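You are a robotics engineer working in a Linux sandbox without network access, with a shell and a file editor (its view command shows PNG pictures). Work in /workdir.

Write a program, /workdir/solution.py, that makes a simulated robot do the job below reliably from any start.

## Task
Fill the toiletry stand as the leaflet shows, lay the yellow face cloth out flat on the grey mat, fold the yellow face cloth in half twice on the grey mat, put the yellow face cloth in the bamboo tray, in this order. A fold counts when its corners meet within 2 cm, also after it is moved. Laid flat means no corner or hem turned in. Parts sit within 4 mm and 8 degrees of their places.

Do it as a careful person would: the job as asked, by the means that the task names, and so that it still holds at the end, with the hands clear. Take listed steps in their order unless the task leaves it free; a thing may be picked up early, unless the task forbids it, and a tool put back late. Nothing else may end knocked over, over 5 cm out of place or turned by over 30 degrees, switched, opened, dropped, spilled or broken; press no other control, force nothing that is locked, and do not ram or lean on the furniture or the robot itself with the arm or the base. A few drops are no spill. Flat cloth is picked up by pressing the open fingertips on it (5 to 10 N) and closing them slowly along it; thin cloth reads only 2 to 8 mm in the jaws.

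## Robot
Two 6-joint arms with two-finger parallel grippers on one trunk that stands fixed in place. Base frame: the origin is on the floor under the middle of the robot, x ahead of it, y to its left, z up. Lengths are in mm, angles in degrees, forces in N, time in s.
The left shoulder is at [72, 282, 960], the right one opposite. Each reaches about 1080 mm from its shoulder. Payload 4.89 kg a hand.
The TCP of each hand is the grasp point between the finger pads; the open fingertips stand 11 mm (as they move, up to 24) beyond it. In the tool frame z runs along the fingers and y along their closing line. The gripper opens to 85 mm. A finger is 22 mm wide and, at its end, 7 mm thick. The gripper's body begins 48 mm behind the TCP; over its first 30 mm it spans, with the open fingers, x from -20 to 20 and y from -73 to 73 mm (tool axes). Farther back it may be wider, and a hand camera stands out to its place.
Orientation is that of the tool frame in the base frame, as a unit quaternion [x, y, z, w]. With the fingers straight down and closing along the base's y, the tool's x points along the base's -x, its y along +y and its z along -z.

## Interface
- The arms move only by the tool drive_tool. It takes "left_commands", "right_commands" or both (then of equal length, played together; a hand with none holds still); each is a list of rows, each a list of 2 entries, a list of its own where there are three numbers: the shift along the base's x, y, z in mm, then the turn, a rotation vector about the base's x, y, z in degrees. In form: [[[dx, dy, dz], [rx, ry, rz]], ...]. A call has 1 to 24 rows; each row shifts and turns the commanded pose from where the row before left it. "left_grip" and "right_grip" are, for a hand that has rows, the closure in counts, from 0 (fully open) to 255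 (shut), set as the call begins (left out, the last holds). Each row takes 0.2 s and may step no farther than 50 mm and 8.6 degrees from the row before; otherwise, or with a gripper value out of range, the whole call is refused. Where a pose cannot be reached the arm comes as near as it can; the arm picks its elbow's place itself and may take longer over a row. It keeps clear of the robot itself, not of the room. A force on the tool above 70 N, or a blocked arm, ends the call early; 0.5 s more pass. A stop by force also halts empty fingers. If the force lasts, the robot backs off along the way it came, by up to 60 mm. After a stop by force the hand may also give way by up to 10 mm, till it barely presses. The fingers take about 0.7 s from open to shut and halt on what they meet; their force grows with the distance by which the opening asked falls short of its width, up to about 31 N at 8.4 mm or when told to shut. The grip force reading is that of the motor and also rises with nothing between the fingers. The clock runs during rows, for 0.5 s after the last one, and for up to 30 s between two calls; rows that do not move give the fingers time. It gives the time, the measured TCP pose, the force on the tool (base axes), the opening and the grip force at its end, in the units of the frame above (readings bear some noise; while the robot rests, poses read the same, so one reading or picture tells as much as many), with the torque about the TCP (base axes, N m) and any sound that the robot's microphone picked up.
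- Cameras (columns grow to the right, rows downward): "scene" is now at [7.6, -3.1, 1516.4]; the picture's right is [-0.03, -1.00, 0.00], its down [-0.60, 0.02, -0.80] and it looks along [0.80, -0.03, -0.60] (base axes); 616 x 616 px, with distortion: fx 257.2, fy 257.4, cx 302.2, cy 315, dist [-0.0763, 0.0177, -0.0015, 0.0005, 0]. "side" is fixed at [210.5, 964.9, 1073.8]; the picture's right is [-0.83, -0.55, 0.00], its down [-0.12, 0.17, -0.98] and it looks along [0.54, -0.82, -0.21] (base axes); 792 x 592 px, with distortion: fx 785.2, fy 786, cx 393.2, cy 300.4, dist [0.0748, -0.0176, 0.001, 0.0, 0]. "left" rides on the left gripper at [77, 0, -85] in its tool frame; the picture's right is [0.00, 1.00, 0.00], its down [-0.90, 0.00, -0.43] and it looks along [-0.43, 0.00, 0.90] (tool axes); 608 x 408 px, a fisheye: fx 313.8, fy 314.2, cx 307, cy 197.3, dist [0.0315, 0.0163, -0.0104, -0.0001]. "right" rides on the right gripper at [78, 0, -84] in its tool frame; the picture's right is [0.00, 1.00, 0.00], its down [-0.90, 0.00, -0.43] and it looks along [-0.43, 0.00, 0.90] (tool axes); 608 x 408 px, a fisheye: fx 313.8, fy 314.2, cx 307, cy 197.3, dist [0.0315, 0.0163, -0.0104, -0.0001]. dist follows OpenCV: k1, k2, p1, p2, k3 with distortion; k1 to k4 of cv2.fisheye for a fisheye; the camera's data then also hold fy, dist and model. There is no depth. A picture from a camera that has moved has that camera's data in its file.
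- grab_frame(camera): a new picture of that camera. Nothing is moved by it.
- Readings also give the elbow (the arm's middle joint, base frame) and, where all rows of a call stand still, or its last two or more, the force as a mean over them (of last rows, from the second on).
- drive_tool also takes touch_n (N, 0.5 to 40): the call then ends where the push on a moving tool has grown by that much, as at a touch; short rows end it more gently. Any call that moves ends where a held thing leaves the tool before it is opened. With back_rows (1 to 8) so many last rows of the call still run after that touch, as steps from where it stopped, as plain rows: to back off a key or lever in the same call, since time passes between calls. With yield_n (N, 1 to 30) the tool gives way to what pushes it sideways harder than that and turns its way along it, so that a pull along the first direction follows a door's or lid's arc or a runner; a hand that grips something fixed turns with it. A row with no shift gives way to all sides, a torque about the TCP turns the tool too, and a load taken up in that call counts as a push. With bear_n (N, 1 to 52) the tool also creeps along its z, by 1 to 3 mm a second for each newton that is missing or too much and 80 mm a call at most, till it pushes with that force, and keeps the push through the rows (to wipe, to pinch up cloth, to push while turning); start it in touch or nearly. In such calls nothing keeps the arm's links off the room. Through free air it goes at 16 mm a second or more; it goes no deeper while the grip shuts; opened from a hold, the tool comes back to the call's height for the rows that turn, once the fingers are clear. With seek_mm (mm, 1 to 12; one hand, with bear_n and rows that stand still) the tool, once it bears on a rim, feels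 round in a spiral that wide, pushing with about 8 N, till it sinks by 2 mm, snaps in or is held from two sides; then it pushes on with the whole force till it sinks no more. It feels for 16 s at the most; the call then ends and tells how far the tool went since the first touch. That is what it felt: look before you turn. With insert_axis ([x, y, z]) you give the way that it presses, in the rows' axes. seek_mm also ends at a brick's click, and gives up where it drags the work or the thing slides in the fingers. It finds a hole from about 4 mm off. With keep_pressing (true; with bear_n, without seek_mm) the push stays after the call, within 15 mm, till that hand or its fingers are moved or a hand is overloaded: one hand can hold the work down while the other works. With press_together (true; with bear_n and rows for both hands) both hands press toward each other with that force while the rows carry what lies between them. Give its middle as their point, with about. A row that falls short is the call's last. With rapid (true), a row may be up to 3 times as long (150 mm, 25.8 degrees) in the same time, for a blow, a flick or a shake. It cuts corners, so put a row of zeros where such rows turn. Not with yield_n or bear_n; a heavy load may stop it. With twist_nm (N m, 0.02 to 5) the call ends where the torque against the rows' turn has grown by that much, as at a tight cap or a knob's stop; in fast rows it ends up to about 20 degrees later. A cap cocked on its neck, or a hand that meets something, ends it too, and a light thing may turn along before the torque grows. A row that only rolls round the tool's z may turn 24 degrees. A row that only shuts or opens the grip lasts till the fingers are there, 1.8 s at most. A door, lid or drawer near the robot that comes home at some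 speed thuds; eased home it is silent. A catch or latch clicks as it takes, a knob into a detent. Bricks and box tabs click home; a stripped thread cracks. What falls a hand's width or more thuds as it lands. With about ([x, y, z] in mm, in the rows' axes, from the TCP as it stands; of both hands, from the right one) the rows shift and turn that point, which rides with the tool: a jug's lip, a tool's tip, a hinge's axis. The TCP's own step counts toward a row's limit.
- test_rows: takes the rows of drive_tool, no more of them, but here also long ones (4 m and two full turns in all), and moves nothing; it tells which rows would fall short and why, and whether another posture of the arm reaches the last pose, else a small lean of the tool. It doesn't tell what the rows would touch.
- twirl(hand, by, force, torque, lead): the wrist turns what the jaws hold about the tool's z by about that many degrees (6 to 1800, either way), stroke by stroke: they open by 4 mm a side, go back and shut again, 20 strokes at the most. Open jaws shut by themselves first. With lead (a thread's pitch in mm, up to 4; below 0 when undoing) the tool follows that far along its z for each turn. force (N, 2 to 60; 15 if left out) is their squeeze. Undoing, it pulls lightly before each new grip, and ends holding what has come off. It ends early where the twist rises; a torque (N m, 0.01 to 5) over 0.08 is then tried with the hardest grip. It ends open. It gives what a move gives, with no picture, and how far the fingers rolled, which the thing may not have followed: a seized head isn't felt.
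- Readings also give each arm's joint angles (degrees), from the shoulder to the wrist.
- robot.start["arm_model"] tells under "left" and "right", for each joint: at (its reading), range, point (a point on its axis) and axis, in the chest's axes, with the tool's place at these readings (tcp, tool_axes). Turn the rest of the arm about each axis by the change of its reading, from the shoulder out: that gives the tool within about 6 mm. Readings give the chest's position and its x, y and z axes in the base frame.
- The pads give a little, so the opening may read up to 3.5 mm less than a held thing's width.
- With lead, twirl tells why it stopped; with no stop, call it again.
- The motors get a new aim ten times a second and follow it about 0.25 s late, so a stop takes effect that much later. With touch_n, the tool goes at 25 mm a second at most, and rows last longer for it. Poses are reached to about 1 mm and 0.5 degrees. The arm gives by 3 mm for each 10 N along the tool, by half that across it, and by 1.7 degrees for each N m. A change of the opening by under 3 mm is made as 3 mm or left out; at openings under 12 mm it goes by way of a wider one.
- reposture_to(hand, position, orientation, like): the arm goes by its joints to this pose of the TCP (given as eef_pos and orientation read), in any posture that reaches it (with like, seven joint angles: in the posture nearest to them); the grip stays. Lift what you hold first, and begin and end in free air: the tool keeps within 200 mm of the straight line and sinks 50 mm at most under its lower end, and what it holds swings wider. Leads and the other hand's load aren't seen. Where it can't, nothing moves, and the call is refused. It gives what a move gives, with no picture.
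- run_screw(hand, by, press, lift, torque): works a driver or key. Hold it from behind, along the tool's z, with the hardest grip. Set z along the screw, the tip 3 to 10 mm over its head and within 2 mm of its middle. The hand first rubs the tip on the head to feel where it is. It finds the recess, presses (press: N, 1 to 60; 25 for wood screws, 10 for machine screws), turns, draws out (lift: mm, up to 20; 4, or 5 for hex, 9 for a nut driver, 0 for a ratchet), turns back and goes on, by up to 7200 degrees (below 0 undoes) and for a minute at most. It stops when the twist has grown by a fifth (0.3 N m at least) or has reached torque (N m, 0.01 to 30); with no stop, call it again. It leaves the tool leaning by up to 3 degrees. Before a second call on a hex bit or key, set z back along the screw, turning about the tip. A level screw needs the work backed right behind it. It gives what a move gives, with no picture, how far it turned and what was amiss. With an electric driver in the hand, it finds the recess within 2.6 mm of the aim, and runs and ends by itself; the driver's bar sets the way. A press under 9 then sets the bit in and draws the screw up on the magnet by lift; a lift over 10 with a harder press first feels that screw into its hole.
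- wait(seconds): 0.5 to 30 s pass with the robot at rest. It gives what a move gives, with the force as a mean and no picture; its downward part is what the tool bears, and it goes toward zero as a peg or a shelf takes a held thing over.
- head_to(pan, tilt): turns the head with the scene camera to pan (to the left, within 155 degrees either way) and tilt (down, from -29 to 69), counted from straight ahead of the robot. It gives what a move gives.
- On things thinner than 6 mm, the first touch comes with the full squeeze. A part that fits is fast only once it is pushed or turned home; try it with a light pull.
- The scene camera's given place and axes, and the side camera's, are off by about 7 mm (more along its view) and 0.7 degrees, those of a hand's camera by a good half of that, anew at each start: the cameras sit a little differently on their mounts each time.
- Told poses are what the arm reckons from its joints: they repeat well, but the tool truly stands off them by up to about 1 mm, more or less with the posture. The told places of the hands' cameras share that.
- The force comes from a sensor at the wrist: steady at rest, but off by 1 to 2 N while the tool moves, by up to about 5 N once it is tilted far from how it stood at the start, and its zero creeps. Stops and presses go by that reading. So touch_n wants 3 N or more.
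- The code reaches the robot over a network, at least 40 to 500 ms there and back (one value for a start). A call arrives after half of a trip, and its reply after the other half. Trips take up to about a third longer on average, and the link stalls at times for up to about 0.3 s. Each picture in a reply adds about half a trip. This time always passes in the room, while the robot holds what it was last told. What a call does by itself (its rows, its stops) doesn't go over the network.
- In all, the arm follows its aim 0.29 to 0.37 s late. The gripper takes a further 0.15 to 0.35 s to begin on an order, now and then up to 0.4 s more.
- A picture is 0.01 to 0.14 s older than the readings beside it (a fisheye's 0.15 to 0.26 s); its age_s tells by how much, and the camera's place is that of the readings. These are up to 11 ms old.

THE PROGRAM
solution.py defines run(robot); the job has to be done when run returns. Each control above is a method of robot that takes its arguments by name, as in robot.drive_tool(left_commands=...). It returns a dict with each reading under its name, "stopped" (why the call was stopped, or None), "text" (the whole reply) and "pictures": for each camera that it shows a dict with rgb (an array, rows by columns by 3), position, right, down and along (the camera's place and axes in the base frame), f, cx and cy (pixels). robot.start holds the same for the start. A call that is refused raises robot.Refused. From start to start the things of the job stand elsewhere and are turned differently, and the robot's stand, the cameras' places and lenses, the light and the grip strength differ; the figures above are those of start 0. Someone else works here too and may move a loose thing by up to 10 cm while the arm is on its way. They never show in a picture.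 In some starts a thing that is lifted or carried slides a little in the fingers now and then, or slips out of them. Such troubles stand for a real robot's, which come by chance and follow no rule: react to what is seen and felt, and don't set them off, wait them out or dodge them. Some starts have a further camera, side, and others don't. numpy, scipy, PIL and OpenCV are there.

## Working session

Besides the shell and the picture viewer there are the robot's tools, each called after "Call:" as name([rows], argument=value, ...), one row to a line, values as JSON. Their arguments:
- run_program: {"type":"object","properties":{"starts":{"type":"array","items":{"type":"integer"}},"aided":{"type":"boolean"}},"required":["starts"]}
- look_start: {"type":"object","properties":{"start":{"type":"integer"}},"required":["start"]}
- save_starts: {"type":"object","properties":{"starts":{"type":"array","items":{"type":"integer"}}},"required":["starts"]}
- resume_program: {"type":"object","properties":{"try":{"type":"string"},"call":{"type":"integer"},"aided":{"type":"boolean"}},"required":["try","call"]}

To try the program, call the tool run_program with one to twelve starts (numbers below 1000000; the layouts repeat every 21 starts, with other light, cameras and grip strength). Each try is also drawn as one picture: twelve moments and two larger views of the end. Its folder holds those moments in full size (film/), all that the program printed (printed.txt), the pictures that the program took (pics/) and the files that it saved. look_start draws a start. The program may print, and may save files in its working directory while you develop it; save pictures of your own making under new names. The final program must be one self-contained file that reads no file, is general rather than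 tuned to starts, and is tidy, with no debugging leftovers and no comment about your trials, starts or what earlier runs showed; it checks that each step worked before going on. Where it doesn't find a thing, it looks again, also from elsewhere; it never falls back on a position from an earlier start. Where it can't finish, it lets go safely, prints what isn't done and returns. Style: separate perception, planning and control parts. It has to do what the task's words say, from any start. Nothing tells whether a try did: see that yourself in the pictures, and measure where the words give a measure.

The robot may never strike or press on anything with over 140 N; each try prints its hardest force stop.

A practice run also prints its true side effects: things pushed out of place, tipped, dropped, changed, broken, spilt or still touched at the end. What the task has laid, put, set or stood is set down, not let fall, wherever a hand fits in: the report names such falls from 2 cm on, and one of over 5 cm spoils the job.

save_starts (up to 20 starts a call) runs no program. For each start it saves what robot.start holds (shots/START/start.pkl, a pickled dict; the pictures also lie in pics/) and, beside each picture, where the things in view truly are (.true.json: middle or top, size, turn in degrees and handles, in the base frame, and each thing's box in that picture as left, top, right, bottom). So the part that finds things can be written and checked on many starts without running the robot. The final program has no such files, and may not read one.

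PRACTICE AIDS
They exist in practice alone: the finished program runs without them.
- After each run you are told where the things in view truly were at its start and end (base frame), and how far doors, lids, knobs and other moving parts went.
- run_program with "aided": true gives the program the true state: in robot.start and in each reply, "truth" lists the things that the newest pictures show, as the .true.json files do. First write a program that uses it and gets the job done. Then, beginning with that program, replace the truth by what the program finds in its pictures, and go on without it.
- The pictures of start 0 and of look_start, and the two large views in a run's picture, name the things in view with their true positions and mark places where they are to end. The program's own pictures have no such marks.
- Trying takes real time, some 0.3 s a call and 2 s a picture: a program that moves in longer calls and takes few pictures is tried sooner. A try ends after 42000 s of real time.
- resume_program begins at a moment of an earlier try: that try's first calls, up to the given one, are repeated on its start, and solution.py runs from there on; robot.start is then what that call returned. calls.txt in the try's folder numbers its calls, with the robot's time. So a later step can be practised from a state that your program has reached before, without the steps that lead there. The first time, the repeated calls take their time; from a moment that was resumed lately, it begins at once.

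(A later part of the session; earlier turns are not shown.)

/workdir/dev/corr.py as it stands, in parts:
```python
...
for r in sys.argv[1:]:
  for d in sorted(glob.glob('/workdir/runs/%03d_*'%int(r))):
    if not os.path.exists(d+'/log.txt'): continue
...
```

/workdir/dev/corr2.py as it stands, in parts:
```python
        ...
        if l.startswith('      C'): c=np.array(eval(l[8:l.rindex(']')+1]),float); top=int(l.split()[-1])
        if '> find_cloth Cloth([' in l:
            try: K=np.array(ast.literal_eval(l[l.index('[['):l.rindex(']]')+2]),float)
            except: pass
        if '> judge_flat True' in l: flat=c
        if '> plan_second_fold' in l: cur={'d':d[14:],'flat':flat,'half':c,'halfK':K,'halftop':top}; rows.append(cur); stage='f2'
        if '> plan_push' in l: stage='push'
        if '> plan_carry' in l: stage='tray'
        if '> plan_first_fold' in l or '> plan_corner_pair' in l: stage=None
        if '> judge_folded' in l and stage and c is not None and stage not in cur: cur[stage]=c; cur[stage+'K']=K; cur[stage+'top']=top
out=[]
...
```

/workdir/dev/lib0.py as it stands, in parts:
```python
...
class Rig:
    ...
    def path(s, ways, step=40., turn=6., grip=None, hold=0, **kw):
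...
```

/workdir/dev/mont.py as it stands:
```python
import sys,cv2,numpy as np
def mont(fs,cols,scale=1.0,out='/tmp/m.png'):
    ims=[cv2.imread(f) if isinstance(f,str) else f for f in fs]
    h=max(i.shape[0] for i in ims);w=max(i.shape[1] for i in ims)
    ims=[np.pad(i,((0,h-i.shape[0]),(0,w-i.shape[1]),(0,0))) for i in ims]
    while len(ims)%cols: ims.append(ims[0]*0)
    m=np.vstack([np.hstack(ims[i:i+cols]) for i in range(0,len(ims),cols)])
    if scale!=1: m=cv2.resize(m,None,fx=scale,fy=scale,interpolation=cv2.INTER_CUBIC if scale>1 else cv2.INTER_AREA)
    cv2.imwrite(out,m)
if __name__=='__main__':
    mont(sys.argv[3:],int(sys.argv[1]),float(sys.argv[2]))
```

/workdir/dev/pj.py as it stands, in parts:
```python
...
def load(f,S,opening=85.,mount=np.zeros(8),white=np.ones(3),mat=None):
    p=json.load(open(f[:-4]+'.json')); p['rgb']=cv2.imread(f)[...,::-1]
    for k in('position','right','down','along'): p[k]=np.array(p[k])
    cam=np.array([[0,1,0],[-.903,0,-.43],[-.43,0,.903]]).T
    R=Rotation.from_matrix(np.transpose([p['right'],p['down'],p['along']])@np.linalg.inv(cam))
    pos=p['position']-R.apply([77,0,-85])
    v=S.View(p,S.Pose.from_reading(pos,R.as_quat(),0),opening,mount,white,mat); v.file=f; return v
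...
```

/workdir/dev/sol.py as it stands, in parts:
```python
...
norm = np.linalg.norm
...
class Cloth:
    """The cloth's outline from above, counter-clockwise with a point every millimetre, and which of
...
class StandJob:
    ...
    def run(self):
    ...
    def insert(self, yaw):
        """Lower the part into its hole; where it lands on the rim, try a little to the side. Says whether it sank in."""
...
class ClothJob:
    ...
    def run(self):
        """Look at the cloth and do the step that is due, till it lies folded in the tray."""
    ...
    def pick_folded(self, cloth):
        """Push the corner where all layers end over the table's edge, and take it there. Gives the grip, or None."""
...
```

Call:
run_program(starts=[148,149,150,151,152,153,154,155,156,157,158,159], aided=true)

```text
start 148: the program ran to its end; ended at 725 s after 305 calls; force stops 0; side effects: none; picture: runs/115_start148/film.png
truly, at the start (base frame, mm): toiletry stand middle [757.0, 157.0, 751.0], turned -87.0 degrees; footed soap dish middle [707.0, 274.0, 756.0], turned 126.0 degrees; shampoo bottle middle [1044.0, 295.0, 782.0], turned 138.0 degrees; shower gel bottle middle [699.0, 401.0, 782.0], turned 0.0 degrees; lotion bottle middle [876.0, 294.0, 782.0], turned -134.0 degrees; tooth mug middle [790.0, 422.0, 777.0], turned -33.0 degrees; round guest soap middle [614.0, 294.0, 750.0], turned 41.0 degrees; yellow face cloth middle [981.0, -470.0, 758.0], its own corners [[1070.0, -406.0, 743.0], [1004.0, -538.0, 743.0], [949.0, -568.0, 743.0], [898.0, -351.0, 747.0]], 36% lying open; grey mat top [785.0, -100.0, 743.0], turned -90.0 degrees; bamboo tray top [731.0, -417.0, 746.0], turned -83.0 degrees; bamboo tray middle [731.0, -417.0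, 753.0], turned -83.0 degrees
truly, at the end (base frame, mm): toiletry stand middle [757.0, 157.0, 751.0], turned -87.0 degrees; footed soap dish middle [707.0, 274.0, 756.0], turned 126.0 degrees; shampoo bottle middle [1044.0, 295.0, 782.0], turned 138.0 degrees; shower gel bottle middle [699.0, 401.0, 782.0], turned 0.0 degrees; lotion bottle middle [876.0, 294.0, 782.0], turned -134.0 degrees; tooth mug middle [790.0, 422.0, 777.0], turned -33.0 degrees; round guest soap middle [614.0, 294.0, 750.0], turned 41.0 degrees; yellow face cloth middle [726.0, -419.0, 760.0], its own corners [[670.0, -489.0, 749.0], [668.0, -494.0, 754.0], [663.0, -496.0, 759.0], [656.0, -481.0, 765.0]], 27% lying open; grey mat top [785.0, -100.0, 743.0], turned -90.0 degrees; bamboo tray top [731.0, -417.0, 746.0], turned -83.0 degrees; bamboo tray middle [731.0, -417.0, 753.0], turned -83.0 degrees

start 149: the program ran to its end; ended at 791 s after 333 calls; force stops 0; side effects: none; picture: runs/115_start149/film.png
truly, at the start (base frame, mm): toiletry stand middle [785.0, 250.0, 751.0], turned -90.0 degrees; footed soap dish middle [639.0, 353.0, 756.0], turned -101.0 degrees; shampoo bottle middle [831.0, 325.0, 782.0], turned -151.0 degrees; shower gel bottle middle [943.0, 424.0, 782.0], turned 72.0 degrees; lotion bottle middle [854.0, 404.0, 782.0], turned -142.0 degrees; tooth mug middle [939.0, 341.0, 777.0], turned 2.0 degrees; round guest soap middle [683.0, 554.0, 750.0], turned 155.0 degrees; yellow face cloth middle [991.0, -328.0, 760.0], its own corners [[1052.0, -236.0, 743.0], [1046.0, -376.0, 743.0], [1014.0, -432.0, 743.0], [871.0, -253.0, 748.0]], 36% lying open; grey mat top [785.0, 0.0, 743.0], turned -90.0 degrees; bamboo tray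 top [709.0, -328.0, 746.0], turned -90.0 degrees; bamboo tray middle [709.0, -328.0, 753.0], turned -90.0 degrees
truly, at the end (base frame, mm): toiletry stand middle [785.0, 250.0, 751.0], turned -90.0 degrees; footed soap dish middle [639.0, 353.0, 756.0], turned -101.0 degrees; shampoo bottle middle [831.0, 325.0, 782.0], turned -151.0 degrees; shower gel bottle middle [943.0, 424.0, 782.0], turned 72.0 degrees; lotion bottle middle [854.0, 404.0, 782.0], turned -142.0 degrees; tooth mug middle [939.0, 341.0, 777.0], turned 2.0 degrees; round guest soap middle [683.0, 554.0, 750.0], turned 155.0 degrees; yellow face cloth middle [709.0, -328.0, 758.0], its own corners [[636.0, -389.0, 767.0], [640.0, -390.0, 751.0], [645.0, -401.0, 756.0], [650.0, -401.0, 761.0]], 28% lying open; grey mat top [785.0, 0.0, 743.0], turned -90.0 degrees; bamboo tray top [709.0, -328.0, 746.0], turned -90.0 degrees; bamboo tray middle [709.0, -328.0, 753.0], turned -90.0 degrees

start 150: the program ran to its end; ended at 501 s after 205 calls; force stops 0; side effects: none; picture: runs/115_start150/film.png
truly, at the start (base frame, mm): toiletry stand middle [830.0, 259.0, 751.0], turned -92.0 degrees; footed soap dish middle [657.0, 424.0, 756.0], turned 131.0 degrees; shampoo bottle middle [660.0, 340.0, 782.0], turned -54.0 degrees; shower gel bottle middle [830.0, 439.0, 782.0], turned 71.0 degrees; lotion bottle middle [958.0, 441.0, 782.0], turned 173.0 degrees; tooth mug middle [756.0, 391.0, 777.0], turned -58.0 degrees; round guest soap middle [765.0, 519.0, 750.0], turned -3.0 degrees; yellow face cloth middle [961.0, -360.0, 758.0], its own corners [[1036.0, -285.0, 743.0], [993.0, -421.0, 745.0], [951.0, -463.0, 743.0], [859.0, -261.0, 748.0]], 36% lying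 open; grey mat top [785.0, 0.0, 743.0], turned -90.0 degrees; bamboo tray top [733.0, -318.0, 746.0], turned -84.0 degrees; bamboo tray middle [733.0, -318.0, 753.0], turned -84.0 degrees
truly, at the end (base frame, mm): toiletry stand middle [830.0, 259.0, 751.0], turned -92.0 degrees; footed soap dish middle [657.0, 424.0, 756.0], turned 131.0 degrees; shampoo bottle middle [660.0, 340.0, 782.0], turned -54.0 degrees; shower gel bottle middle [830.0, 439.0, 782.0], turned 71.0 degrees; lotion bottle middle [958.0, 441.0, 782.0], turned 173.0 degrees; tooth mug middle [756.0, 391.0, 777.0], turned -58.0 degrees; round guest soap middle [765.0, 519.0, 750.0], turned -3.0 degrees; yellow face cloth middle [730.0, -316.0, 760.0], its own corners [[673.0, -388.0, 771.0], [677.0, -399.0, 758.0], [677.0, -393.0, 753.0], [673.0, -384.0, 749.0]], 27% lying open; grey mat top [785.0, 0.0, 743.0], turned -90.0 degrees; bamboo tray top [733.0, -318.0, 746.0], turned -84.0 degrees; bamboo tray middle [733.0, -318.0, 753.0], turned -84.0 degrees

start 151: the program ran to its end; ended at 581 s after 227 calls; force stops 0; side effects: none; picture: runs/115_start151/film.png
truly, at the start (base frame, mm): toiletry stand middle [808.0, 251.0, 751.0], turned -95.0 degrees; footed soap dish middle [869.0, 351.0, 756.0], turned 171.0 degrees; shampoo bottle middle [688.0, 528.0, 782.0], turned 43.0 degrees; shower gel bottle middle [725.0, 375.0, 782.0], turned -121.0 degrees; lotion bottle middle [899.0, 435.0, 782.0], turned -98.0 degrees; tooth mug middle [822.0, 510.0, 777.0], turned -132.0 degrees; round guest soap middle [655.0, 433.0, 750.0], turned -22.0 degrees; yellow face cloth middle [1021.0, -300.0, 757.0], its own corners [[1083.0, -207.0, 743.0], [1063.0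, -355.0, 743.0], [1021.0, -406.0, 743.0], [907.0, -212.0, 748.0]], 37% lying open; grey mat top [785.0, 0.0, 743.0], turned -90.0 degrees; bamboo tray top [720.0, -321.0, 746.0], turned -81.0 degrees; bamboo tray middle [720.0, -321.0, 753.0], turned -81.0 degrees
truly, at the end (base frame, mm): toiletry stand middle [808.0, 251.0, 751.0], turned -95.0 degrees; footed soap dish middle [869.0, 351.0, 756.0], turned 171.0 degrees; shampoo bottle middle [688.0, 528.0, 782.0], turned 43.0 degrees; shower gel bottle middle [725.0, 375.0, 782.0], turned -121.0 degrees; lotion bottle middle [899.0, 435.0, 782.0], turned -98.0 degrees; tooth mug middle [822.0, 510.0, 777.0], turned -132.0 degrees; round guest soap middle [655.0, 433.0, 750.0], turned -22.0 degrees; yellow face cloth middle [794.0, -4.0, 747.0], its own corners [[645.0, 134.0, 747.0], [924.0, 144.0, 746.0], [934.0, -141.0, 746.0], [666.0, -151.0, 746.0]], 100% lying open; grey mat top [785.0, 0.0, 743.0], turned -90.0 degrees; bamboo tray top [720.0, -321.0, 746.0], turned -81.0 degrees; bamboo tray middle [720.0, -321.0, 753.0], turned -81.0 degrees

start 152: the program ran to its end; ended at 601 s after 242 calls; force stops 0; side effects: none; picture: runs/115_start152/film.png
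truly, at the start (base frame, mm): toiletry stand middle [798.0, 211.0, 751.0], turned -89.0 degrees; footed soap dish middle [642.0, 312.0, 756.0], turned -130.0 degrees; shampoo bottle middle [808.0, 333.0, 782.0], turned 121.0 degrees; shower gel bottle middle [888.0, 358.0, 782.0], turned -159.0 degrees; lotion bottle middle [759.0, 449.0, 782.0], turned -153.0 degrees; tooth mug middle [738.0, 301.0, 777.0], turned -23.0 degrees; round guest soap middle [690.0, 407.0, 750.0], turned -71.0 degrees; yellow face cloth middle [1001.0, -354.0, 757.0], its own corners [[1084.0, -278.0, 743.0], [1029.0, -418.0, 743.0], [979.0, -457.0, 743.0], [920.0, -240.0, 747.0]], 36% lying open; grey mat top [785.0, -50.0, 743.0], turned -90.0 degrees; bamboo tray top [724.0, -410.0, 746.0], turned -85.0 degrees; bamboo tray middle [724.0, -410.0, 753.0], turned -85.0 degrees
truly, at the end (base frame, mm): toiletry stand middle [798.0, 211.0, 751.0], turned -89.0 degrees; footed soap dish middle [642.0, 312.0, 756.0], turned -130.0 degrees; shampoo bottle middle [808.0, 333.0, 782.0], turned 121.0 degrees; shower gel bottle middle [888.0, 358.0, 782.0], turned -159.0 degrees; lotion bottle middle [759.0, 449.0, 782.0], turned -153.0 degrees; tooth mug middle [738.0, 301.0, 777.0], turned -23.0 degrees; round guest soap middle [690.0, 407.0, 750.0], turned -71.0 degrees; yellow face cloth middle [794.0, -55.0, 747.0], its own corners [[912.0, -187.0, 746.0], [667.0, -208.0, 746.0], [646.0, 79.0, 746.0], [929.0, 92.0, 746.0]], 97% lying open; grey mat top [785.0, -50.0, 743.0], turned -90.0 degrees; bamboo tray top [724.0, -410.0, 746.0], turned -85.0 degrees; bamboo tray middle [724.0, -410.0, 753.0], turned -85.0 degrees

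start 153: the program ran to its end; ended at 496 s after 195 calls; force stops 0; side effects: none; picture: runs/115_start153/film.png
truly, at the start (base frame, mm): toiletry stand middle [782.0, 245.0, 751.0], turned -91.0 degrees; footed soap dish middle [877.0, 377.0, 756.0], turned 0.0 degrees; shampoo bottle middle [887.0, 547.0, 782.0], turned 13.0 degrees; shower gel bottle middle [980.0, 262.0, 782.0], turned 54.0 degrees; lotion bottle middle [711.0, 334.0, 782.0], turned -162.0 degrees; tooth mug middle [802.0, 368.0, 777.0], turned -6.0 degrees; round guest soap middle [814.0, 521.0, 750.0], turned -1.0 degrees; yellow face cloth middle [984.0, -329.0, 760.0], its own corners [[1045.0, -236.0, 743.0], [1036.0, -377.0, 743.0], [1005.0, -432.0, 743.0], [865.0, -254.0, 748.0]], 36% lying open; grey mat top [785.0, 0.0, 743.0], turned -90.0 degrees; bamboo tray top [712.0, -332.0, 746.0], turned -93.0 degrees; bamboo tray middle [712.0, -332.0, 753.0], turned -93.0 degrees
truly, at the end (base frame, mm): toiletry stand middle [782.0, 245.0, 751.0], turned -91.0 degrees; footed soap dish middle [877.0, 377.0, 756.0], turned 0.0 degrees; shampoo bottle middle [887.0, 547.0, 782.0], turned 13.0 degrees; shower gel bottle middle [980.0, 262.0, 782.0], turned 54.0 degrees; lotion bottle middle [711.0, 334.0, 782.0], turned -162.0 degrees; tooth mug middle [802.0, 368.0, 777.0], turned -6.0 degrees; round guest soap middle [814.0, 521.0, 750.0], turned -1.0 degrees; yellow face cloth middle [639.0, -55.0, 762.0], its own corners [[563.0, -89.0, 760.0], [561.0, -102.0, 749.0], [579.0, -107.0, 747.0], [578.0, -100.0, 743.0]], 22% lying open; grey mat top [785.0, 0.0, 743.0], turned -90.0 degrees; bamboo tray top [712.0, -332.0, 746.0], turned -93.0 degrees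; bamboo tray middle [712.0, -332.0, 753.0], turned -93.0 degrees

start 154: the program ran to its end; ended at 769 s after 305 calls; force stops 0; side effects: none; picture: runs/115_start154/film.png
truly, at the start (base frame, mm): toiletry stand middle [804.0, 232.0, 751.0], turned -90.0 degrees; footed soap dish middle [676.0, 327.0, 756.0], turned -68.0 degrees; shampoo bottle middle [663.0, 450.0, 782.0], turned -62.0 degrees; shower gel bottle middle [953.0, 510.0, 782.0], turned 20.0 degrees; lotion bottle middle [804.0, 388.0, 782.0], turned 113.0 degrees; tooth mug middle [955.0, 427.0, 777.0], turned -175.0 degrees; round guest soap middle [981.0, 315.0, 750.0], turned 171.0 degrees; yellow face cloth middle [974.0, -349.0, 759.0], its own corners [[1036.0, -261.0, 743.0], [1017.0, -404.0, 743.0], [976.0, -454.0, 743.0], [857.0, -269.0, 748.0]], 35% lying open; grey mat top [785.0, 0.0, 743.0], turned -90.0 degrees; bamboo tray top [713.0, -356.0, 746.0], turned -87.0 degrees; bamboo tray middle [713.0, -356.0, 753.0], turned -87.0 degrees
truly, at the end (base frame, mm): toiletry stand middle [804.0, 232.0, 751.0], turned -90.0 degrees; footed soap dish middle [676.0, 327.0, 756.0], turned -68.0 degrees; shampoo bottle middle [663.0, 450.0, 782.0], turned -62.0 degrees; shower gel bottle middle [953.0, 510.0, 782.0], turned 20.0 degrees; lotion bottle middle [804.0, 388.0, 782.0], turned 113.0 degrees; tooth mug middle [955.0, 427.0, 777.0], turned -175.0 degrees; round guest soap middle [981.0, 315.0, 750.0], turned 171.0 degrees; yellow face cloth middle [717.0, -355.0, 760.0], its own corners [[653.0, -423.0, 765.0], [644.0, -410.0, 757.0], [654.0, -418.0, 749.0], [682.0, -424.0, 750.0]], 28% lying open; grey mat top [785.0, 0.0, 743.0], turned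 -90.0 degrees; bamboo tray top [713.0, -356.0, 746.0], turned -87.0 degrees; bamboo tray middle [713.0, -356.0, 753.0], turned -87.0 degrees

start 155: the program ran to its end; ended at 695 s after 288 calls; force stops 0; side effects: none; picture: runs/115_start155/film.png
truly, at the start (base frame, mm): toiletry stand middle [794.0, 245.0, 751.0], turned -86.0 degrees; footed soap dish middle [729.0, 392.0, 756.0], turned -69.0 degrees; shampoo bottle middle [836.0, 382.0, 782.0], turned -71.0 degrees; shower gel bottle middle [783.0, 554.0, 782.0], turned 116.0 degrees; lotion bottle middle [964.0, 499.0, 782.0], turned -131.0 degrees; tooth mug middle [931.0, 383.0, 777.0], turned 141.0 degrees; round guest soap middle [721.0, 489.0, 750.0], turned 74.0 degrees; yellow face cloth middle [1015.0, -328.0, 759.0], its own corners [[1077.0, -239.0, 743.0], [1065.0, -377.0, 743.0], [1033.0, -432.0, 743.0], [897.0, -248.0, 748.0]], 36% lying open; grey mat top [785.0, 0.0, 743.0], turned -90.0 degrees; bamboo tray top [715.0, -334.0, 746.0], turned -88.0 degrees; bamboo tray middle [715.0, -334.0, 753.0], turned -88.0 degrees
truly, at the end (base frame, mm): toiletry stand middle [794.0, 245.0, 751.0], turned -86.0 degrees; footed soap dish middle [729.0, 392.0, 756.0], turned -69.0 degrees; shampoo bottle middle [836.0, 382.0, 782.0], turned -71.0 degrees; shower gel bottle middle [783.0, 554.0, 782.0], turned 116.0 degrees; lotion bottle middle [964.0, 499.0, 782.0], turned -131.0 degrees; tooth mug middle [931.0, 383.0, 777.0], turned 141.0 degrees; round guest soap middle [721.0, 489.0, 750.0], turned 74.0 degrees; yellow face cloth middle [711.0, -336.0, 760.0], its own corners [[648.0, -411.0, 758.0], [644.0, -393.0, 765.0], [650.0, -400.0, 749.0],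 [645.0, -406.0, 754.0]], 27% lying open; grey mat top [785.0, 0.0, 743.0], turned -90.0 degrees; bamboo tray top [715.0, -334.0, 746.0], turned -88.0 degrees; bamboo tray middle [715.0, -334.0, 753.0], turned -88.0 degrees

start 156: the program ran to its end; ended at 809 s after 337 calls; force stops 0; side effects: none; picture: runs/115_start156/film.png
truly, at the start (base frame, mm): toiletry stand middle [790.0, 154.0, 751.0], turned -95.0 degrees; footed soap dish middle [728.0, 443.0, 756.0], turned -119.0 degrees; shampoo bottle middle [641.0, 448.0, 782.0], turned -120.0 degrees; shower gel bottle middle [859.0, 279.0, 782.0], turned -11.0 degrees; lotion bottle middle [641.0, 253.0, 782.0], turned 53.0 degrees; tooth mug middle [933.0, 283.0, 777.0], turned -36.0 degrees; round guest soap middle [739.0, 309.0, 750.0], turned -74.0 degrees; yellow face cloth middle [1011.0, -400.0, 758.0], its own corners [[1074.0, -308.0, 743.0], [1048.0, -457.0, 744.0], [1012.0, -501.0, 743.0], [903.0, -314.0, 747.0]], 35% lying open; grey mat top [785.0, -100.0, 743.0], turned -90.0 degrees; bamboo tray top [699.0, -460.0, 746.0], turned -91.0 degrees; bamboo tray middle [699.0, -460.0, 753.0], turned -91.0 degrees
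truly, at the end (base frame, mm): toiletry stand middle [790.0, 154.0, 751.0], turned -95.0 degrees; footed soap dish middle [728.0, 443.0, 756.0], turned -119.0 degrees; shampoo bottle middle [641.0, 448.0, 782.0], turned -120.0 degrees; shower gel bottle middle [859.0, 279.0, 782.0], turned -11.0 degrees; lotion bottle middle [641.0, 253.0, 782.0], turned 53.0 degrees; tooth mug middle [933.0, 283.0, 777.0], turned -36.0 degrees; round guest soap middle [739.0, 309.0, 750.0], turned -74.0 degrees; yellow face cloth middle [695.0, -457.0, 761.0], its own corners [[634.0, -517.0, 749.0], [615.0, -508.0, 767.0], [627.0, -528.0, 760.0], [631.0, -522.0, 755.0]], 28% lying open; grey mat top [785.0, -100.0, 743.0], turned -90.0 degrees; bamboo tray top [699.0, -460.0, 746.0], turned -91.0 degrees; bamboo tray middle [699.0, -460.0, 753.0], turned -91.0 degrees

start 157: the program ran to its end; ended at 595 s after 257 calls; force stops 0; side effects: none; picture: runs/115_start157/film.png
truly, at the start (base frame, mm): toiletry stand middle [834.0, 301.0, 751.0], turned -88.0 degrees; footed soap dish middle [617.0, 399.0, 756.0], turned 17.0 degrees; shampoo bottle middle [825.0, 409.0, 782.0], turned 129.0 degrees; shower gel bottle middle [736.0, 623.0, 782.0], turned 5.0 degrees; lotion bottle middle [884.0, 529.0, 782.0], turned -26.0 degrees; tooth mug middle [942.0, 435.0, 777.0], turned -64.0 degrees; round guest soap middle [640.0, 488.0, 750.0], turned -126.0 degrees; yellow face cloth middle [1009.0, -288.0, 760.0], its own corners [[1074.0, -199.0, 743.0], [1060.0, -339.0, 743.0], [1027.0, -392.0, 743.0], [892.0, -208.0, 748.0]], 35% lying open; grey mat top [785.0, 50.0, 743.0], turned -90.0 degrees; bamboo tray top [715.0, -251.0, 746.0], turned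 -94.0 degrees; bamboo tray middle [715.0, -251.0, 753.0], turned -94.0 degrees
truly, at the end (base frame, mm): toiletry stand middle [834.0, 301.0, 751.0], turned -88.0 degrees; footed soap dish middle [617.0, 399.0, 756.0], turned 17.0 degrees; shampoo bottle middle [825.0, 409.0, 782.0], turned 129.0 degrees; shower gel bottle middle [736.0, 623.0, 782.0], turned 5.0 degrees; lotion bottle middle [884.0, 529.0, 782.0], turned -26.0 degrees; tooth mug middle [942.0, 435.0, 777.0], turned -64.0 degrees; round guest soap middle [640.0, 488.0, 750.0], turned -126.0 degrees; yellow face cloth middle [789.0, 44.0, 747.0], its own corners [[635.0, 168.0, 753.0], [918.0, 195.0, 746.0], [938.0, -82.0, 746.0], [668.0, -115.0, 747.0]], 99% lying open; grey mat top [785.0, 50.0, 743.0], turned -90.0 degrees; bamboo tray top [715.0, -251.0, 746.0], turned -94.0 degrees; bamboo tray middle [715.0, -251.0, 753.0], turned -94.0 degrees

start 158: the program ran to its end; ended at 660 s after 285 calls; force stops 0; side effects: none; picture: runs/115_start158/film.png
truly, at the start (base frame, mm): toiletry stand middle [841.0, 236.0, 751.0], turned -91.0 degrees; footed soap dish middle [823.0, 554.0, 756.0], turned -127.0 degrees; shampoo bottle middle [978.0, 445.0, 782.0], turned 73.0 degrees; shower gel bottle middle [631.0, 358.0, 782.0], turned -128.0 degrees; lotion bottle middle [802.0, 311.0, 782.0], turned 77.0 degrees; tooth mug middle [793.0, 409.0, 777.0], turned -134.0 degrees; round guest soap middle [946.0, 362.0, 750.0], turned -151.0 degrees; yellow face cloth middle [983.0, -288.0, 760.0], its own corners [[1027.0, -190.0, 743.0], [1036.0, -332.0, 743.0], [1013.0, -389.0, 743.0], [862.0, -219.0, 747.0]], 34% lying open; grey mat top [785.0, 0.0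, 743.0], turned -90.0 degrees; bamboo tray top [711.0, -346.0, 746.0], turned -99.0 degrees; bamboo tray middle [711.0, -346.0, 753.0], turned -99.0 degrees
truly, at the end (base frame, mm): toiletry stand middle [841.0, 236.0, 751.0], turned -91.0 degrees; footed soap dish middle [823.0, 554.0, 756.0], turned -127.0 degrees; shampoo bottle middle [978.0, 445.0, 782.0], turned 73.0 degrees; shower gel bottle middle [631.0, 358.0, 782.0], turned -128.0 degrees; lotion bottle middle [802.0, 311.0, 782.0], turned 77.0 degrees; tooth mug middle [793.0, 409.0, 777.0], turned -134.0 degrees; round guest soap middle [946.0, 362.0, 750.0], turned -151.0 degrees; yellow face cloth middle [714.0, -343.0, 758.0], its own corners [[635.0, -404.0, 760.0], [637.0, -403.0, 754.0], [638.0, -393.0, 749.0], [633.0, -387.0, 771.0]], 27% lying open; grey mat top [785.0, 0.0, 743.0], turned -90.0 degrees; bamboo tray top [711.0, -346.0, 746.0], turned -99.0 degrees; bamboo tray middle [711.0, -346.0, 753.0], turned -99.0 degrees

start 159: the program ran to its end; ended at 711 s after 299 calls; force stops 0; side effects: none; picture: runs/115_start159/film.png
truly, at the start (base frame, mm): toiletry stand middle [844.0, 271.0, 751.0], turned -87.0 degrees; footed soap dish middle [622.0, 362.0, 756.0], turned -157.0 degrees; shampoo bottle middle [849.0, 511.0, 782.0], turned -83.0 degrees; shower gel bottle middle [719.0, 388.0, 782.0], turned 169.0 degrees; lotion bottle middle [787.0, 391.0, 782.0], turned -61.0 degrees; tooth mug middle [667.0, 462.0, 777.0], turned 98.0 degrees; round guest soap middle [874.0, 375.0, 750.0], turned -109.0 degrees; yellow face cloth middle [1027.0, -274.0, 758.0], its own corners [[1089.0, -184.0, 743.0], [1075.0, -328.0, 743.0], [1038.0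, -378.0, 743.0], [910.0, -193.0, 748.0]], 36% lying open; grey mat top [785.0, 0.0, 743.0], turned -90.0 degrees; bamboo tray top [733.0, -352.0, 746.0], turned -93.0 degrees; bamboo tray middle [733.0, -352.0, 753.0], turned -93.0 degrees
truly, at the end (base frame, mm): toiletry stand middle [844.0, 271.0, 751.0], turned -87.0 degrees; footed soap dish middle [622.0, 362.0, 756.0], turned -157.0 degrees; shampoo bottle middle [849.0, 511.0, 782.0], turned -83.0 degrees; shower gel bottle middle [719.0, 388.0, 782.0], turned 169.0 degrees; lotion bottle middle [787.0, 391.0, 782.0], turned -61.0 degrees; tooth mug middle [667.0, 462.0, 777.0], turned 98.0 degrees; round guest soap middle [874.0, 375.0, 750.0], turned -109.0 degrees; yellow face cloth middle [742.0, -353.0, 759.0], its own corners [[656.0, -407.0, 768.0], [659.0, -411.0, 752.0], [689.0, -422.0, 755.0], [677.0, -414.0, 762.0]], 29% lying open; grey mat top [785.0, 0.0, 743.0], turned -90.0 degrees; bamboo tray top [733.0, -352.0, 746.0], turned -93.0 degrees; bamboo tray middle [733.0, -352.0, 753.0], turned -93.0 degrees
```

```bash
cd /workdir/runs; for d in 115_*; do echo $d; grep "^R \|Error\|line " $d/log.txt | cut -c3-100 | sed 's/, /,/g'; done
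```

```text
115_start148
flat [3,2,1,0] [0,1,0,0]
fold2   xy 15 3d 24 [[1,-10,5],[4,-13,10],[14,-4,19]] z0 746 top 779
 g d    xy 14 3d 22 [[2,-11,5],[3,-14,10],[11,-4,19]] z0 746 top 776
 g d    xy 16 3d 22 [[2,-11,5],[3,-16,10],[9,-8,18]] z0 746 top 775
flat [0,1,2,3] [2,3,0,4]
fold2   xy 10 3d 19 [[0,-4,6],[0,-8,11],[1,2,19]] z0 746 top 781
 g y    xy 15 3d 20 [[0,-5,6],[-2,-10,11],[-1,5,19]] z0 746 top 779
 g d    xy 18 3d 21 [[0,-2,6],[-2,-6,11],[4,11,17]] z0 746 top 780
tray0   xy 18 3d 23 [[-3,-5,5],[-8,-6,10],[-13,10,16]] z0 749 top 784
115_start149
flat [3,2,1,0] [0,0,0,0]
fold2   xy 16 3d 25 [[0,-6,5],[2,-16,10],[4,-2,25]] z0 746 top 779
 g y    xy 18 3d 21 [[0,-6,5],[2,-17,10],[3,1,20]] z0 746 top 779
 g d    xy 19 3d 21 [[-3,-10,4],[-2,-19,9],[0,-2,17]] z0 746 top 779
flat [1,2,3,0] [15,0,12,0]
fold2   xy 12 3d 23 [[2,-9,6],[5,-11,11],[4,-6,22]] z0 748 top 772
 g d    xy 13 3d 18 [[3,-9,6],[5,-8,12],[-5,1,17]] z0 747 top 776
 g y    xy 14 3d 18 [[4,-10,6],[5,-9,11],[-6,0,17]] z0 747 top 777
tray1   xy 18 3d 19 [[5,-11,5],[10,-11,10],[-4,1,16]] z0 751 top 777
115_start150
flat [3,2,1,0] [0,1,1,0]
fold2   xy 13 3d 22 [[1,-8,5],[-2,-13,10],[4,-2,22]] z0 746 top 777
 g d    xy 13 3d 21 [[3,-6,5],[-3,-13,9],[2,-3,21]] z0 746 top 776
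 g y    xy 15 3d 19 [[2,-7,5],[-3,-15,9],[-1,0,19]] z0 746 top 775
tray1   xy 16 3d 22 [[3,-9,4],[2,-15,9],[0,-4,22]] z0 749 top 785
115_start151
flat [3,2,1,0] [0,1,1,0]
fold2   xy 12 3d 25 [[2,-9,5],[0,-12,10],[8,-4,23]] z0 746 top 777
 g y    xy 13 3d 22 [[3,-9,5],[0,-11,10],[8,-1,21]] z0 746 top 778
 g x    xy 11 3d 22 [[3,-8,5],[-1,-9,10],[8,-3,20]] z0 746 top 776
115_start152
flat [3,2,1,0] [0,1,1,0]
fold2   xy 12 3d 26 [[1,-5,5],[-1,-9,11],[2,3,26]] z0 746 top 779
 g d    xy 18 3d 22 [[3,-5,5],[-1,-11,10],[4,6,21]] z0 746 top 779
 g d    xy 11 3d 20 [[2,-4,5],[-4,-8,11],[0,2,20]] z0 746 top 779
115_start153
flat [3,2,1,0] [0,1,3,0]
fold2   xy 14 3d 24 [[1,-11,5],[-1,-14,10],[2,-3,24]] z0 746 top 779
 g y    xy 17 3d 20 [[2,-11,5],[-1,-15,10],[2,2,20]] z0 746 top 778
 g d    xy 16 3d 19 [[4,-6,2],[-2,-16,4],[-1,-3,18]] z0 746 top 777
tray0   xy 24 3d 27 [[1,-7,4],[-17,-3,6],[-15,10,17]] z0 743 top 806
115_start154
flat [3,2,1,0] [0,0,6,0]
fold2   xy 16 3d 24 [[1,-7,5],[5,-15,9],[11,-3,21]] z0 746 top 777
 g d    xy 15 3d 20 [[1,-7,5],[3,-15,10],[7,-3,19]] z0 746 top 776
 g y    xy 18 3d 20 [[2,-7,5],[3,-16,10],[1,2,19]] z0 746 top 775
flat [2,3,0,1] [2,8,3,11]
fold2   xy  9 3d 16 [[7,-5,3],[6,-7,13],[1,0,13]] z0 746 top 783
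 g y    xy 13 3d 17 [[7,-7,3],[6,-11,11],[-1,-5,15]] z0 746 top 783
 g x    xy 26 3d 31 [[21,-5,1],[6,-10,19],[-5,-2,17]] z0 748 top 783
tray0   xy 40 3d 41 [[28,-7,1],[-1,-5,16],[-10,9,8]] z0 749 top 782
115_start155
flat [3,2,1,0] [0,0,5,0]
fold2   xy 11 3d 19 [[0,-1,6],[1,-7,12],[2,4,18]] z0 746 top 780
 g y    xy 14 3d 18 [[-1,-2,6],[2,-8,12],[-2,5,17]] z0 746 top 778
 g x    xy 10 3d 17 [[-2,-3,6],[0,-9,11],[0,1,17]] z0 746 top 778
flat [2,3,0,1] [1,9,0,0]
fold2   xy 14 3d 22 [[-3,-5,5],[0,-13,9],[-2,1,22]] z0 746 top 781
 g d    xy 12 3d 17 [[-4,-5,5],[-1,-12,9],[-1,0,17]] z0 746 top 779
 g d    xy 13 3d 16 [[-4,-6,6],[1,-12,7],[-4,0,15]] z0 746 top 779
tray0   xy 18 3d 20 [[-5,-6,5],[-2,-11,9],[-6,7,16]] z0 749 top 783
115_start156
flat [3,2,1,0] [0,3,1,0]
fold2   xy 15 3d 23 [[0,-6,5],[2,-15,10],[8,-3,21]] z0 746 top 780
 g d    xy 14 3d 21 [[0,-7,5],[1,-14,10],[6,-5,19]] z0 746 top 778
 g d    xy 21 3d 22 [[0,-8,5],[0,-17,10],[-7,3,16]] z0 746 top 781
flat [0,3,2,1] [0,3,0,0]
fold2   xy 14 3d 28 [[1,-4,5],[2,-14,12],[0,-2,28]] z0 746 top 777
 g y    xy 15 3d 20 [[1,-5,5],[2,-15,11],[0,-4,20]] z0 746 top 778
 g d    xy 12 3d 18 [[1,-3,5],[2,-12,11],[0,-2,18]] z0 746 top 778
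tray0   xy 23 3d 28 [[-3,-5,6],[-7,-11,11],[-19,9,18]] z0 749 top 779
115_start157
flat [3,2,1,0] [0,0,2,0]
fold2   xy 14 3d 23 [[1,-7,6],[-1,-14,11],[5,-2,22]] z0 746 top 781
 g y    xy 15 3d 20 [[1,-8,5],[0,-15,11],[4,-1,20]] z0 746 top 779
 g d    xy 12 3d 19 [[1,-8,5],[-2,-12,11],[2,-1,19]] z0 746 top 779
115_start158
flat [3,2,1,0] [0,0,0,0]
fold2   xy 13 3d 23 [[1,-9,5],[1,-13,11],[7,-4,22]] z0 746 top 777
 g d    xy 16 3d 20 [[3,-7,4],[-2,-16,8],[3,-7,19]] z0 746 top 775
 g y    xy 16 3d 19 [[3,-7,4],[-2,-16,8],[-1,-6,18]] z0 746 top 776
flat [2,1,0,3] [0,6,0,8]
fold2   xy 16 3d 20 [[0,-5,5],[-3,-10,11],[3,5,19]] z0 746 top 776
 g y    xy 15 3d 19 [[0,-5,5],[-3,-10,11],[4,3,18]] z0 746 top 774
 g x    xy 14 3d 21 [[1,-5,5],[-2,-10,11],[-5,4,20]] z0 746 top 772
tray0   xy 17 3d 24 [[1,-10,5],[-1,-11,11],[-6,5,22]] z0 749 top 775
115_start159
flat [3,2,1,0] [0,0,1,0]
fold2   xy 13 3d 26 [[2,-13,5],[-1,-10,10],[7,-7,24]] z0 746 top 778
 g y    xy 13 3d 22 [[2,-13,5],[-1,-11,10],[5,-5,21]] z0 746 top 778
 g x    xy 14 3d 21 [[3,-14,5],[-2,-11,10],[7,-7,18]] z0 746 top 778
flat [1,2,3,0] [1,4,9,0]
fold2   xy 31 3d 31 [[29,-11,5],[20,-3,13],[7,0,20]] z0 747 top 785
 g d    xy 31 3d 31 [[29,-11,5],[20,-3,13],[7,0,20]] z0 747 top 785
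 g d    xy 31 3d 31 [[29,-11,5],[20,-3,13],[7,0,20]] z0 747 top 785
tray0   xy 36 3d 39 [[31,-9,3],[18,-2,10],[-3,4,16]] z0 752 top 778
```

```bash
cd /workdir/dev; cat > carry.py <<'E'
"""carry.py run.. : true offsets in the cloth's frame before the push, after it, and in the tray"""
import sys,glob,numpy as np,re,ast,os
A=[]; V='-v' in sys.argv
for r in [a for a in sys.argv[1:] if a[0]!='-']:
  for d in sorted(glob.glob('/workdir/runs/%03d_*'%int(r))):
    L=open(d+'/log.txt').read().splitlines(); c=None; order=None; stage=None; cur=None
    def off(q,K):
        K=np.roll(K,-np.linalg.norm(K-q[:,:2].mean(0),axis=1).argmin(),0); u=K[2]-K[0]; a=np.arctan2(u[1],u[0])-np.pi/4
        b=q[order].astype(float); o=b[1:]-b[0]; o[:,:2]=o[:,:2]@np.array([[np.cos(a),-np.sin(a)],[np.sin(a),np.cos(a)]]); return o
    for l in L:
        if l.startswith('      C'): c=np.array(eval(l[8:l.rindex(']')+1])); top=int(l.split()[-1])
        if '> judge_flat True' in l:
            f=c[:,:2]-c[:,:2].mean(0); order=[int(np.argmax(f@s)) for s in ((-1,-1),(1,-1),(1,1),(-1,1))]
        if '> plan_second_fold' in l: stage='mat'; cur={'d':d[14:]}; A.append(cur)
        if l.startswith('VAR') and cur is not None: cur['d']+=' '+l
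        if '> plan_push' in l: stage='push'
        if '> plan_carry' in l: stage='tray'
        if '> judge_flat' in l: stage=None
        if '> find_cloth Cloth([' in l: K=np.array(ast.literal_eval(l[l.index('[['):l.rindex(']]')+2]),float)
        if '> judge_folded' in l and stage and (stage!='tray' or 'tray' not in cur): cur[stage]=off(c,K); cur[stage+'top']=top
A=[a for a in A if 'push' in a]
def g(o):
    o=np.vstack([[0,0,0],o]); return np.linalg.norm(o[:,None]-o,axis=2).max()
if V:
  for a in A: print(a['d'],*['%s %s %.0f t%d'%(k[0],str(a[k].round().astype(int).tolist()).replace(' ','')[1:-1],g(a[k]),a[k+'top']) for k in ('mat','push','tray') if k in a])
for p,q in (('mat','push'),('push','tray'),('mat','tray')):
    D=np.array([a[q]-a[p] for a in A if q in a and p in a])
    if len(D): print(p,q,len(D),'median',np.median(D,0).round(1).tolist(),'spread',((np.percentile(D,84,0)-np.percentile(D,16,0))/2).round(1).tolist())
E
python3 carry.py 115 -v; python3 carry.py 70 71 89 -v | tail -32; cd ../runs; python3 - <<'E'
import glob,pickle,cv2,numpy as np,sys
sys.path.insert(0,'/workdir/dev')
from mont import mont
ims=[]
for s in (148,153,156,155):
    for pat in ('gap_at','pick_folded','lies_in_tray'):
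        F=sorted(glob.glob(f'115_start{s}/v*{pat}.pkl')); first=sorted(glob.glob(f'115_start{s}/v*pick_folded.pkl'))[0]
        if pat=='gap_at': F=[f for f in F if f<first]
        ims.append(np.ascontiguousarray(pickle.load(open(F[-1],'rb'))['picture']['rgb'][40:400,110:500,::-1]) if F else ims[0]*0)
mont(ims,3,1)
E
```

```text
115_start148 m [0,-4,6],[0,-8,11],[1,2,19] 19 t781 p [-1,-3,7],[-7,-8,11],[-7,5,19] 21 t783 t [-2,-5,5],[-7,-7,10],[-14,8,16] 23 t784
115_start149 m [1,-9,6],[4,-11,11],[4,-6,22] 23 t772 p [2,-10,4],[3,-10,10],[-7,0,17] 18 t781 t [5,-11,5],[10,-11,10],[-4,1,16] 19 t777
115_start150 m [0,-8,5],[-3,-13,10],[4,-2,22] 22 t777 p [-1,-8,10],[-7,-16,13],[-6,-5,27] 28 t782 t [3,-10,4],[2,-15,9],[-1,-4,22] 22 t785
115_start153 m [0,-11,5],[-2,-14,10],[2,-3,24] 24 t779 p [4,-5,4],[-13,-11,6],[-19,2,17] 27 t806
115_start154 m [7,-5,3],[6,-7,13],[1,0,13] 16 t783 p [22,-8,-4],[0,-10,7],[-9,0,4] 33 t780 t [28,-4,1],[-1,-5,16],[-11,7,8] 41 t782
115_start155 m [-3,-5,5],[0,-13,9],[-2,1,22] 22 t781 p [-6,-6,1],[-3,-12,6],[-8,1,17] 19 t786 t [-5,-6,5],[-2,-11,9],[-6,7,16] 20 t783
115_start156 m [1,-4,5],[2,-14,12],[0,-2,28] 28 t777 p [-2,-3,5],[-5,-13,9],[-13,-1,17] 21 t791 t [-3,-5,6],[-6,-11,11],[-20,8,18] 28 t779
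115_start158 m [0,-5,5],[-3,-10,11],[3,5,19] 20 t776 p [-1,-5,4],[-5,-10,7],[-10,3,26] 28 t783 t [1,-10,5],[-1,-11,11],[-6,5,22] 24 t775
115_start159 m [29,-10,5],[20,-2,13],[7,0,20] 31 t785 p [23,-12,11],[12,-4,19],[-1,-1,28] 32 t787 t [31,-6,3],[18,0,10],[-4,4,16] 39 t778
mat push 9 median [[-1.3, -0.4, -1.0], [-5.7, 0.5, -3.0], [-10.0, 0.2, -5.0]] spread [[3.0, 1.2, 3.7], [2.7, 1.9, 3.1], [2.4, 3.1, 7.4]]
push tray 8 median [[2.7, -1.2, 1.0], [2.6, 1.2, 1.0], [0.3, 3.9, -2.0]] spread [[3.1, 2.7, 4.6], [3.7, 2.3, 3.8], [4.9, 3.0, 2.8]]
mat tray 8 median [[1.6, -1.1, -1.0], [-1.8, 1.6, -1.0], [-9.9, 6.2, -4.5]] spread [[2.7, 1.3, 0.9], [5.6, 1.7, 0.5], [4.8, 3.5, 2.8]]
071_start95 m [-9,-5,3],[-7,-6,9],[-5,4,23] 24 t783 p [-8,-5,0],[-9,-7,12],[-7,2,28] 29 t788 t [-5,-7,4],[-6,-6,11],[-5,6,20] 22 t785
071_start97 m [3,-12,6],[-3,-8,11],[6,-3,26] 27 t778 p [-3,-16,15],[-8,-11,21],[-3,-9,41] 42 t782 t [3,-17,6],[-5,-10,11],[0,-5,25] 25 t780
071_start98 m [4,-9,6],[0,-10,11],[7,2,23] 24 t779 p [-2,-13,14],[-9,-15,20],[-5,-3,37] 37 t779 t [3,-9,4],[-4,-8,9],[-2,6,20] 22 t787
071_start99 m [1,-6,5],[-3,-10,11],[3,1,22] 22 t780 p [-6,-12,14],[-9,-16,19],[-7,-6,41] 42 t784 t [1,-8,4],[-1,-11,10],[1,3,21] 21 t778
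089_start1015 m [2,-8,5],[-1,-10,10],[4,2,26] 26 t778 p [-1,-11,13],[-3,-12,17],[-2,-3,37] 37 t783 t [4,-13,5],[1,-14,11],[3,1,29] 29 t779
089_start1028 m [1,0,6],[-2,-15,10],[-3,-3,22] 22 t783 p [-1,1,7],[-8,-14,9],[-10,-3,22] 24 t795 t [2,2,6],[-1,-14,9],[-6,3,19] 21 t780
089_start1028 m [-1,-4,6],[3,-17,7],[3,-6,17] 19 t781 p [-2,-4,7],[1,-17,8],[-2,-4,21] 21 t786 t [1,-4,6],[7,-14,10],[2,2,17] 19 t785
089_start1028 m [0,-8,6],[1,-10,12],[6,-3,20] 21 t773 p [-1,-8,4],[-1,-11,10],[1,-3,19] 19 t786 t [2,-9,6],[3,-9,12],[1,2,20] 20 t775
089_start1031 m [-2,2,6],[6,-6,11],[0,9,16] 18 t783 p [-2,2,5],[4,-7,10],[-3,9,18] 20 t794 t [-3,0,6],[6,-5,10],[-2,13,16] 21 t790
089_start1045 m [3,-7,4],[0,-9,9],[-2,1,16] 16 t784 p [3,-8,5],[-1,-10,9],[-4,-1,22] 22 t786 t [6,-6,3],[2,-7,9],[-1,7,16] 20 t782
089_start1049 m [0,-3,6],[-2,-6,14],[-3,5,21] 22 t779 p [-1,-3,5],[-5,-8,13],[-10,6,22] 25 t781 t [3,-6,7],[2,-9,15],[-6,10,20] 23 t782
089_start1049 m [-1,-6,6],[-2,-11,13],[-4,2,28] 28 t780 p [-2,-6,6],[-6,-12,13],[-11,1,28] 30 t788 t [0,-5,6],[-5,-9,13],[-9,9,26] 29 t782
089_start1049 m [-1,2,6],[2,-4,10],[1,7,19] 20 t777 p [-2,1,6],[1,-4,9],[-6,9,21] 24 t789 t [-1,-3,6],[2,-6,13],[-8,11,19] 23 t780
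089_start1049 m [-1,1,6],[-2,-9,12],[0,2,24] 24 t781 p [-3,0,7],[-5,-11,12],[-5,0,25] 25 t789 t [-4,0,6],[-5,-10,12],[-9,6,21] 24 t779
089_start1055 m [5,-6,6],[-1,-3,12],[1,3,27] 27 t783 p [4,-7,7],[-3,-5,11],[-4,0,32] 32 t781 t [9,-7,6],[-1,-2,12],[0,8,25] 26 t779
089_start1055 m [6,-10,2],[2,-11,6],[-3,0,18] 21 t781 p [4,-11,5],[-1,-13,8],[-8,-2,22] 23 t783 t [8,-10,0],[3,-8,7],[-3,5,16] 24 t781
089_start1070 m [1,-8,6],[0,-10,11],[7,-2,23] 24 t777 p [-5,-12,13],[-6,-13,18],[-4,-6,37] 38 t780 t [4,-10,6],[3,-9,12],[6,3,21] 22 t778
089_start1073 m [-1,-1,6],[-1,-10,11],[1,6,23] 24 t780 p [-9,-7,16],[-9,-16,20],[-10,-2,37] 38 t784 t [1,-2,5],[0,-8,11],[-2,7,20] 21 t779
089_start1084 m [4,-9,6],[-4,-9,10],[2,-1,24] 24 t777 p [2,-10,12],[-6,-10,15],[-2,-2,30] 30 t793
089_start1084 m [3,-6,6],[5,-8,12],[6,2,18] 19 t774 p [1,-8,13],[2,-11,19],[3,1,26] 26 t792 t [3,-8,6],[8,-8,11],[3,3,18] 18 t779
089_start1098 m [-2,2,6],[2,-4,12],[3,7,18] 19 t779 p [-4,3,5],[-11,1,11],[-14,14,16] 25 t803
089_start1098 m [1,-10,6],[-3,-10,11],[-2,-1,24] 24 t779 p [0,-11,5],[-4,-11,9],[-5,-2,28] 29 t787 t [5,-10,5],[-2,-8,9],[-2,4,22] 23 t782
089_start1103 m [0,0,6],[3,-5,15],[-3,8,15] 17 t783 p [0,-1,7],[-2,-8,17],[-6,7,21] 23 t784 t [0,1,6],[-2,-2,15],[-7,16,16] 24 t784
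089_start1103 m [6,-4,7],[-1,-7,13],[-1,4,18] 18 t784 p [5,-4,8],[-3,-7,13],[-7,8,17] 20 t795 t [8,0,8],[-1,-3,14],[-5,16,15] 22 t788
089_start1103 m [2,-9,5],[0,-9,11],[0,0,17] 17 t782 p [-1,-10,10],[-3,-11,16],[-6,1,23] 24 t787 t [8,-10,6],[7,-8,12],[3,8,16] 21 t784
089_start1103 m [1,-8,5],[0,-5,11],[2,2,18] 18 t773 p [-2,-10,10],[-4,-9,20],[-4,-3,31] 31 t782 t [3,-14,5],[2,-10,11],[1,-1,21] 21 t777
089_start1133 m [-1,-4,6],[1,-8,11],[3,5,18] 19 t782 p [-4,-5,9],[-2,-10,16],[-3,4,26] 26 t782 t [2,-7,6],[4,-11,13],[2,6,26] 27 t782
089_start1133 m [1,-6,5],[0,-11,10],[4,2,24] 24 t774 p [0,-7,4],[-2,-10,8],[-2,1,25] 25 t797 t [5,-7,5],[3,-11,10],[2,4,26] 26 t775
089_start1133 m [3,-4,4],[4,-7,9],[2,4,19] 20 t779 p [3,-4,4],[2,-7,10],[-2,2,24] 24 t784 t [5,-8,3],[5,-10,9],[-1,5,19] 22 t781
mat push 57 median [[-2.2, -1.1, 2.0], [-3.6, -1.5, 3.0], [-5.9, -1.4, 6.0]] spread [[2.2, 1.8, 4.5], [2.5, 1.7, 4.5], [3.7, 2.7, 7.0]]
push tray 52 median [[3.7, 0.2, -2.5], [3.9, 2.5, -2.5], [3.0, 6.0, -7.0]] spread [[3.1, 2.2, 4.4], [3.0, 3.0, 4.5], [3.7, 2.8, 5.5]]
mat tray 52 median [[1.6, -1.3, 0.0], [0.5, 1.1, 0.0], [-3.3, 4.6, -1.0]] spread [[2.4, 2.2, 1.0], [2.7, 2.8, 1.4], [3.1, 3.0, 2.4]]
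```

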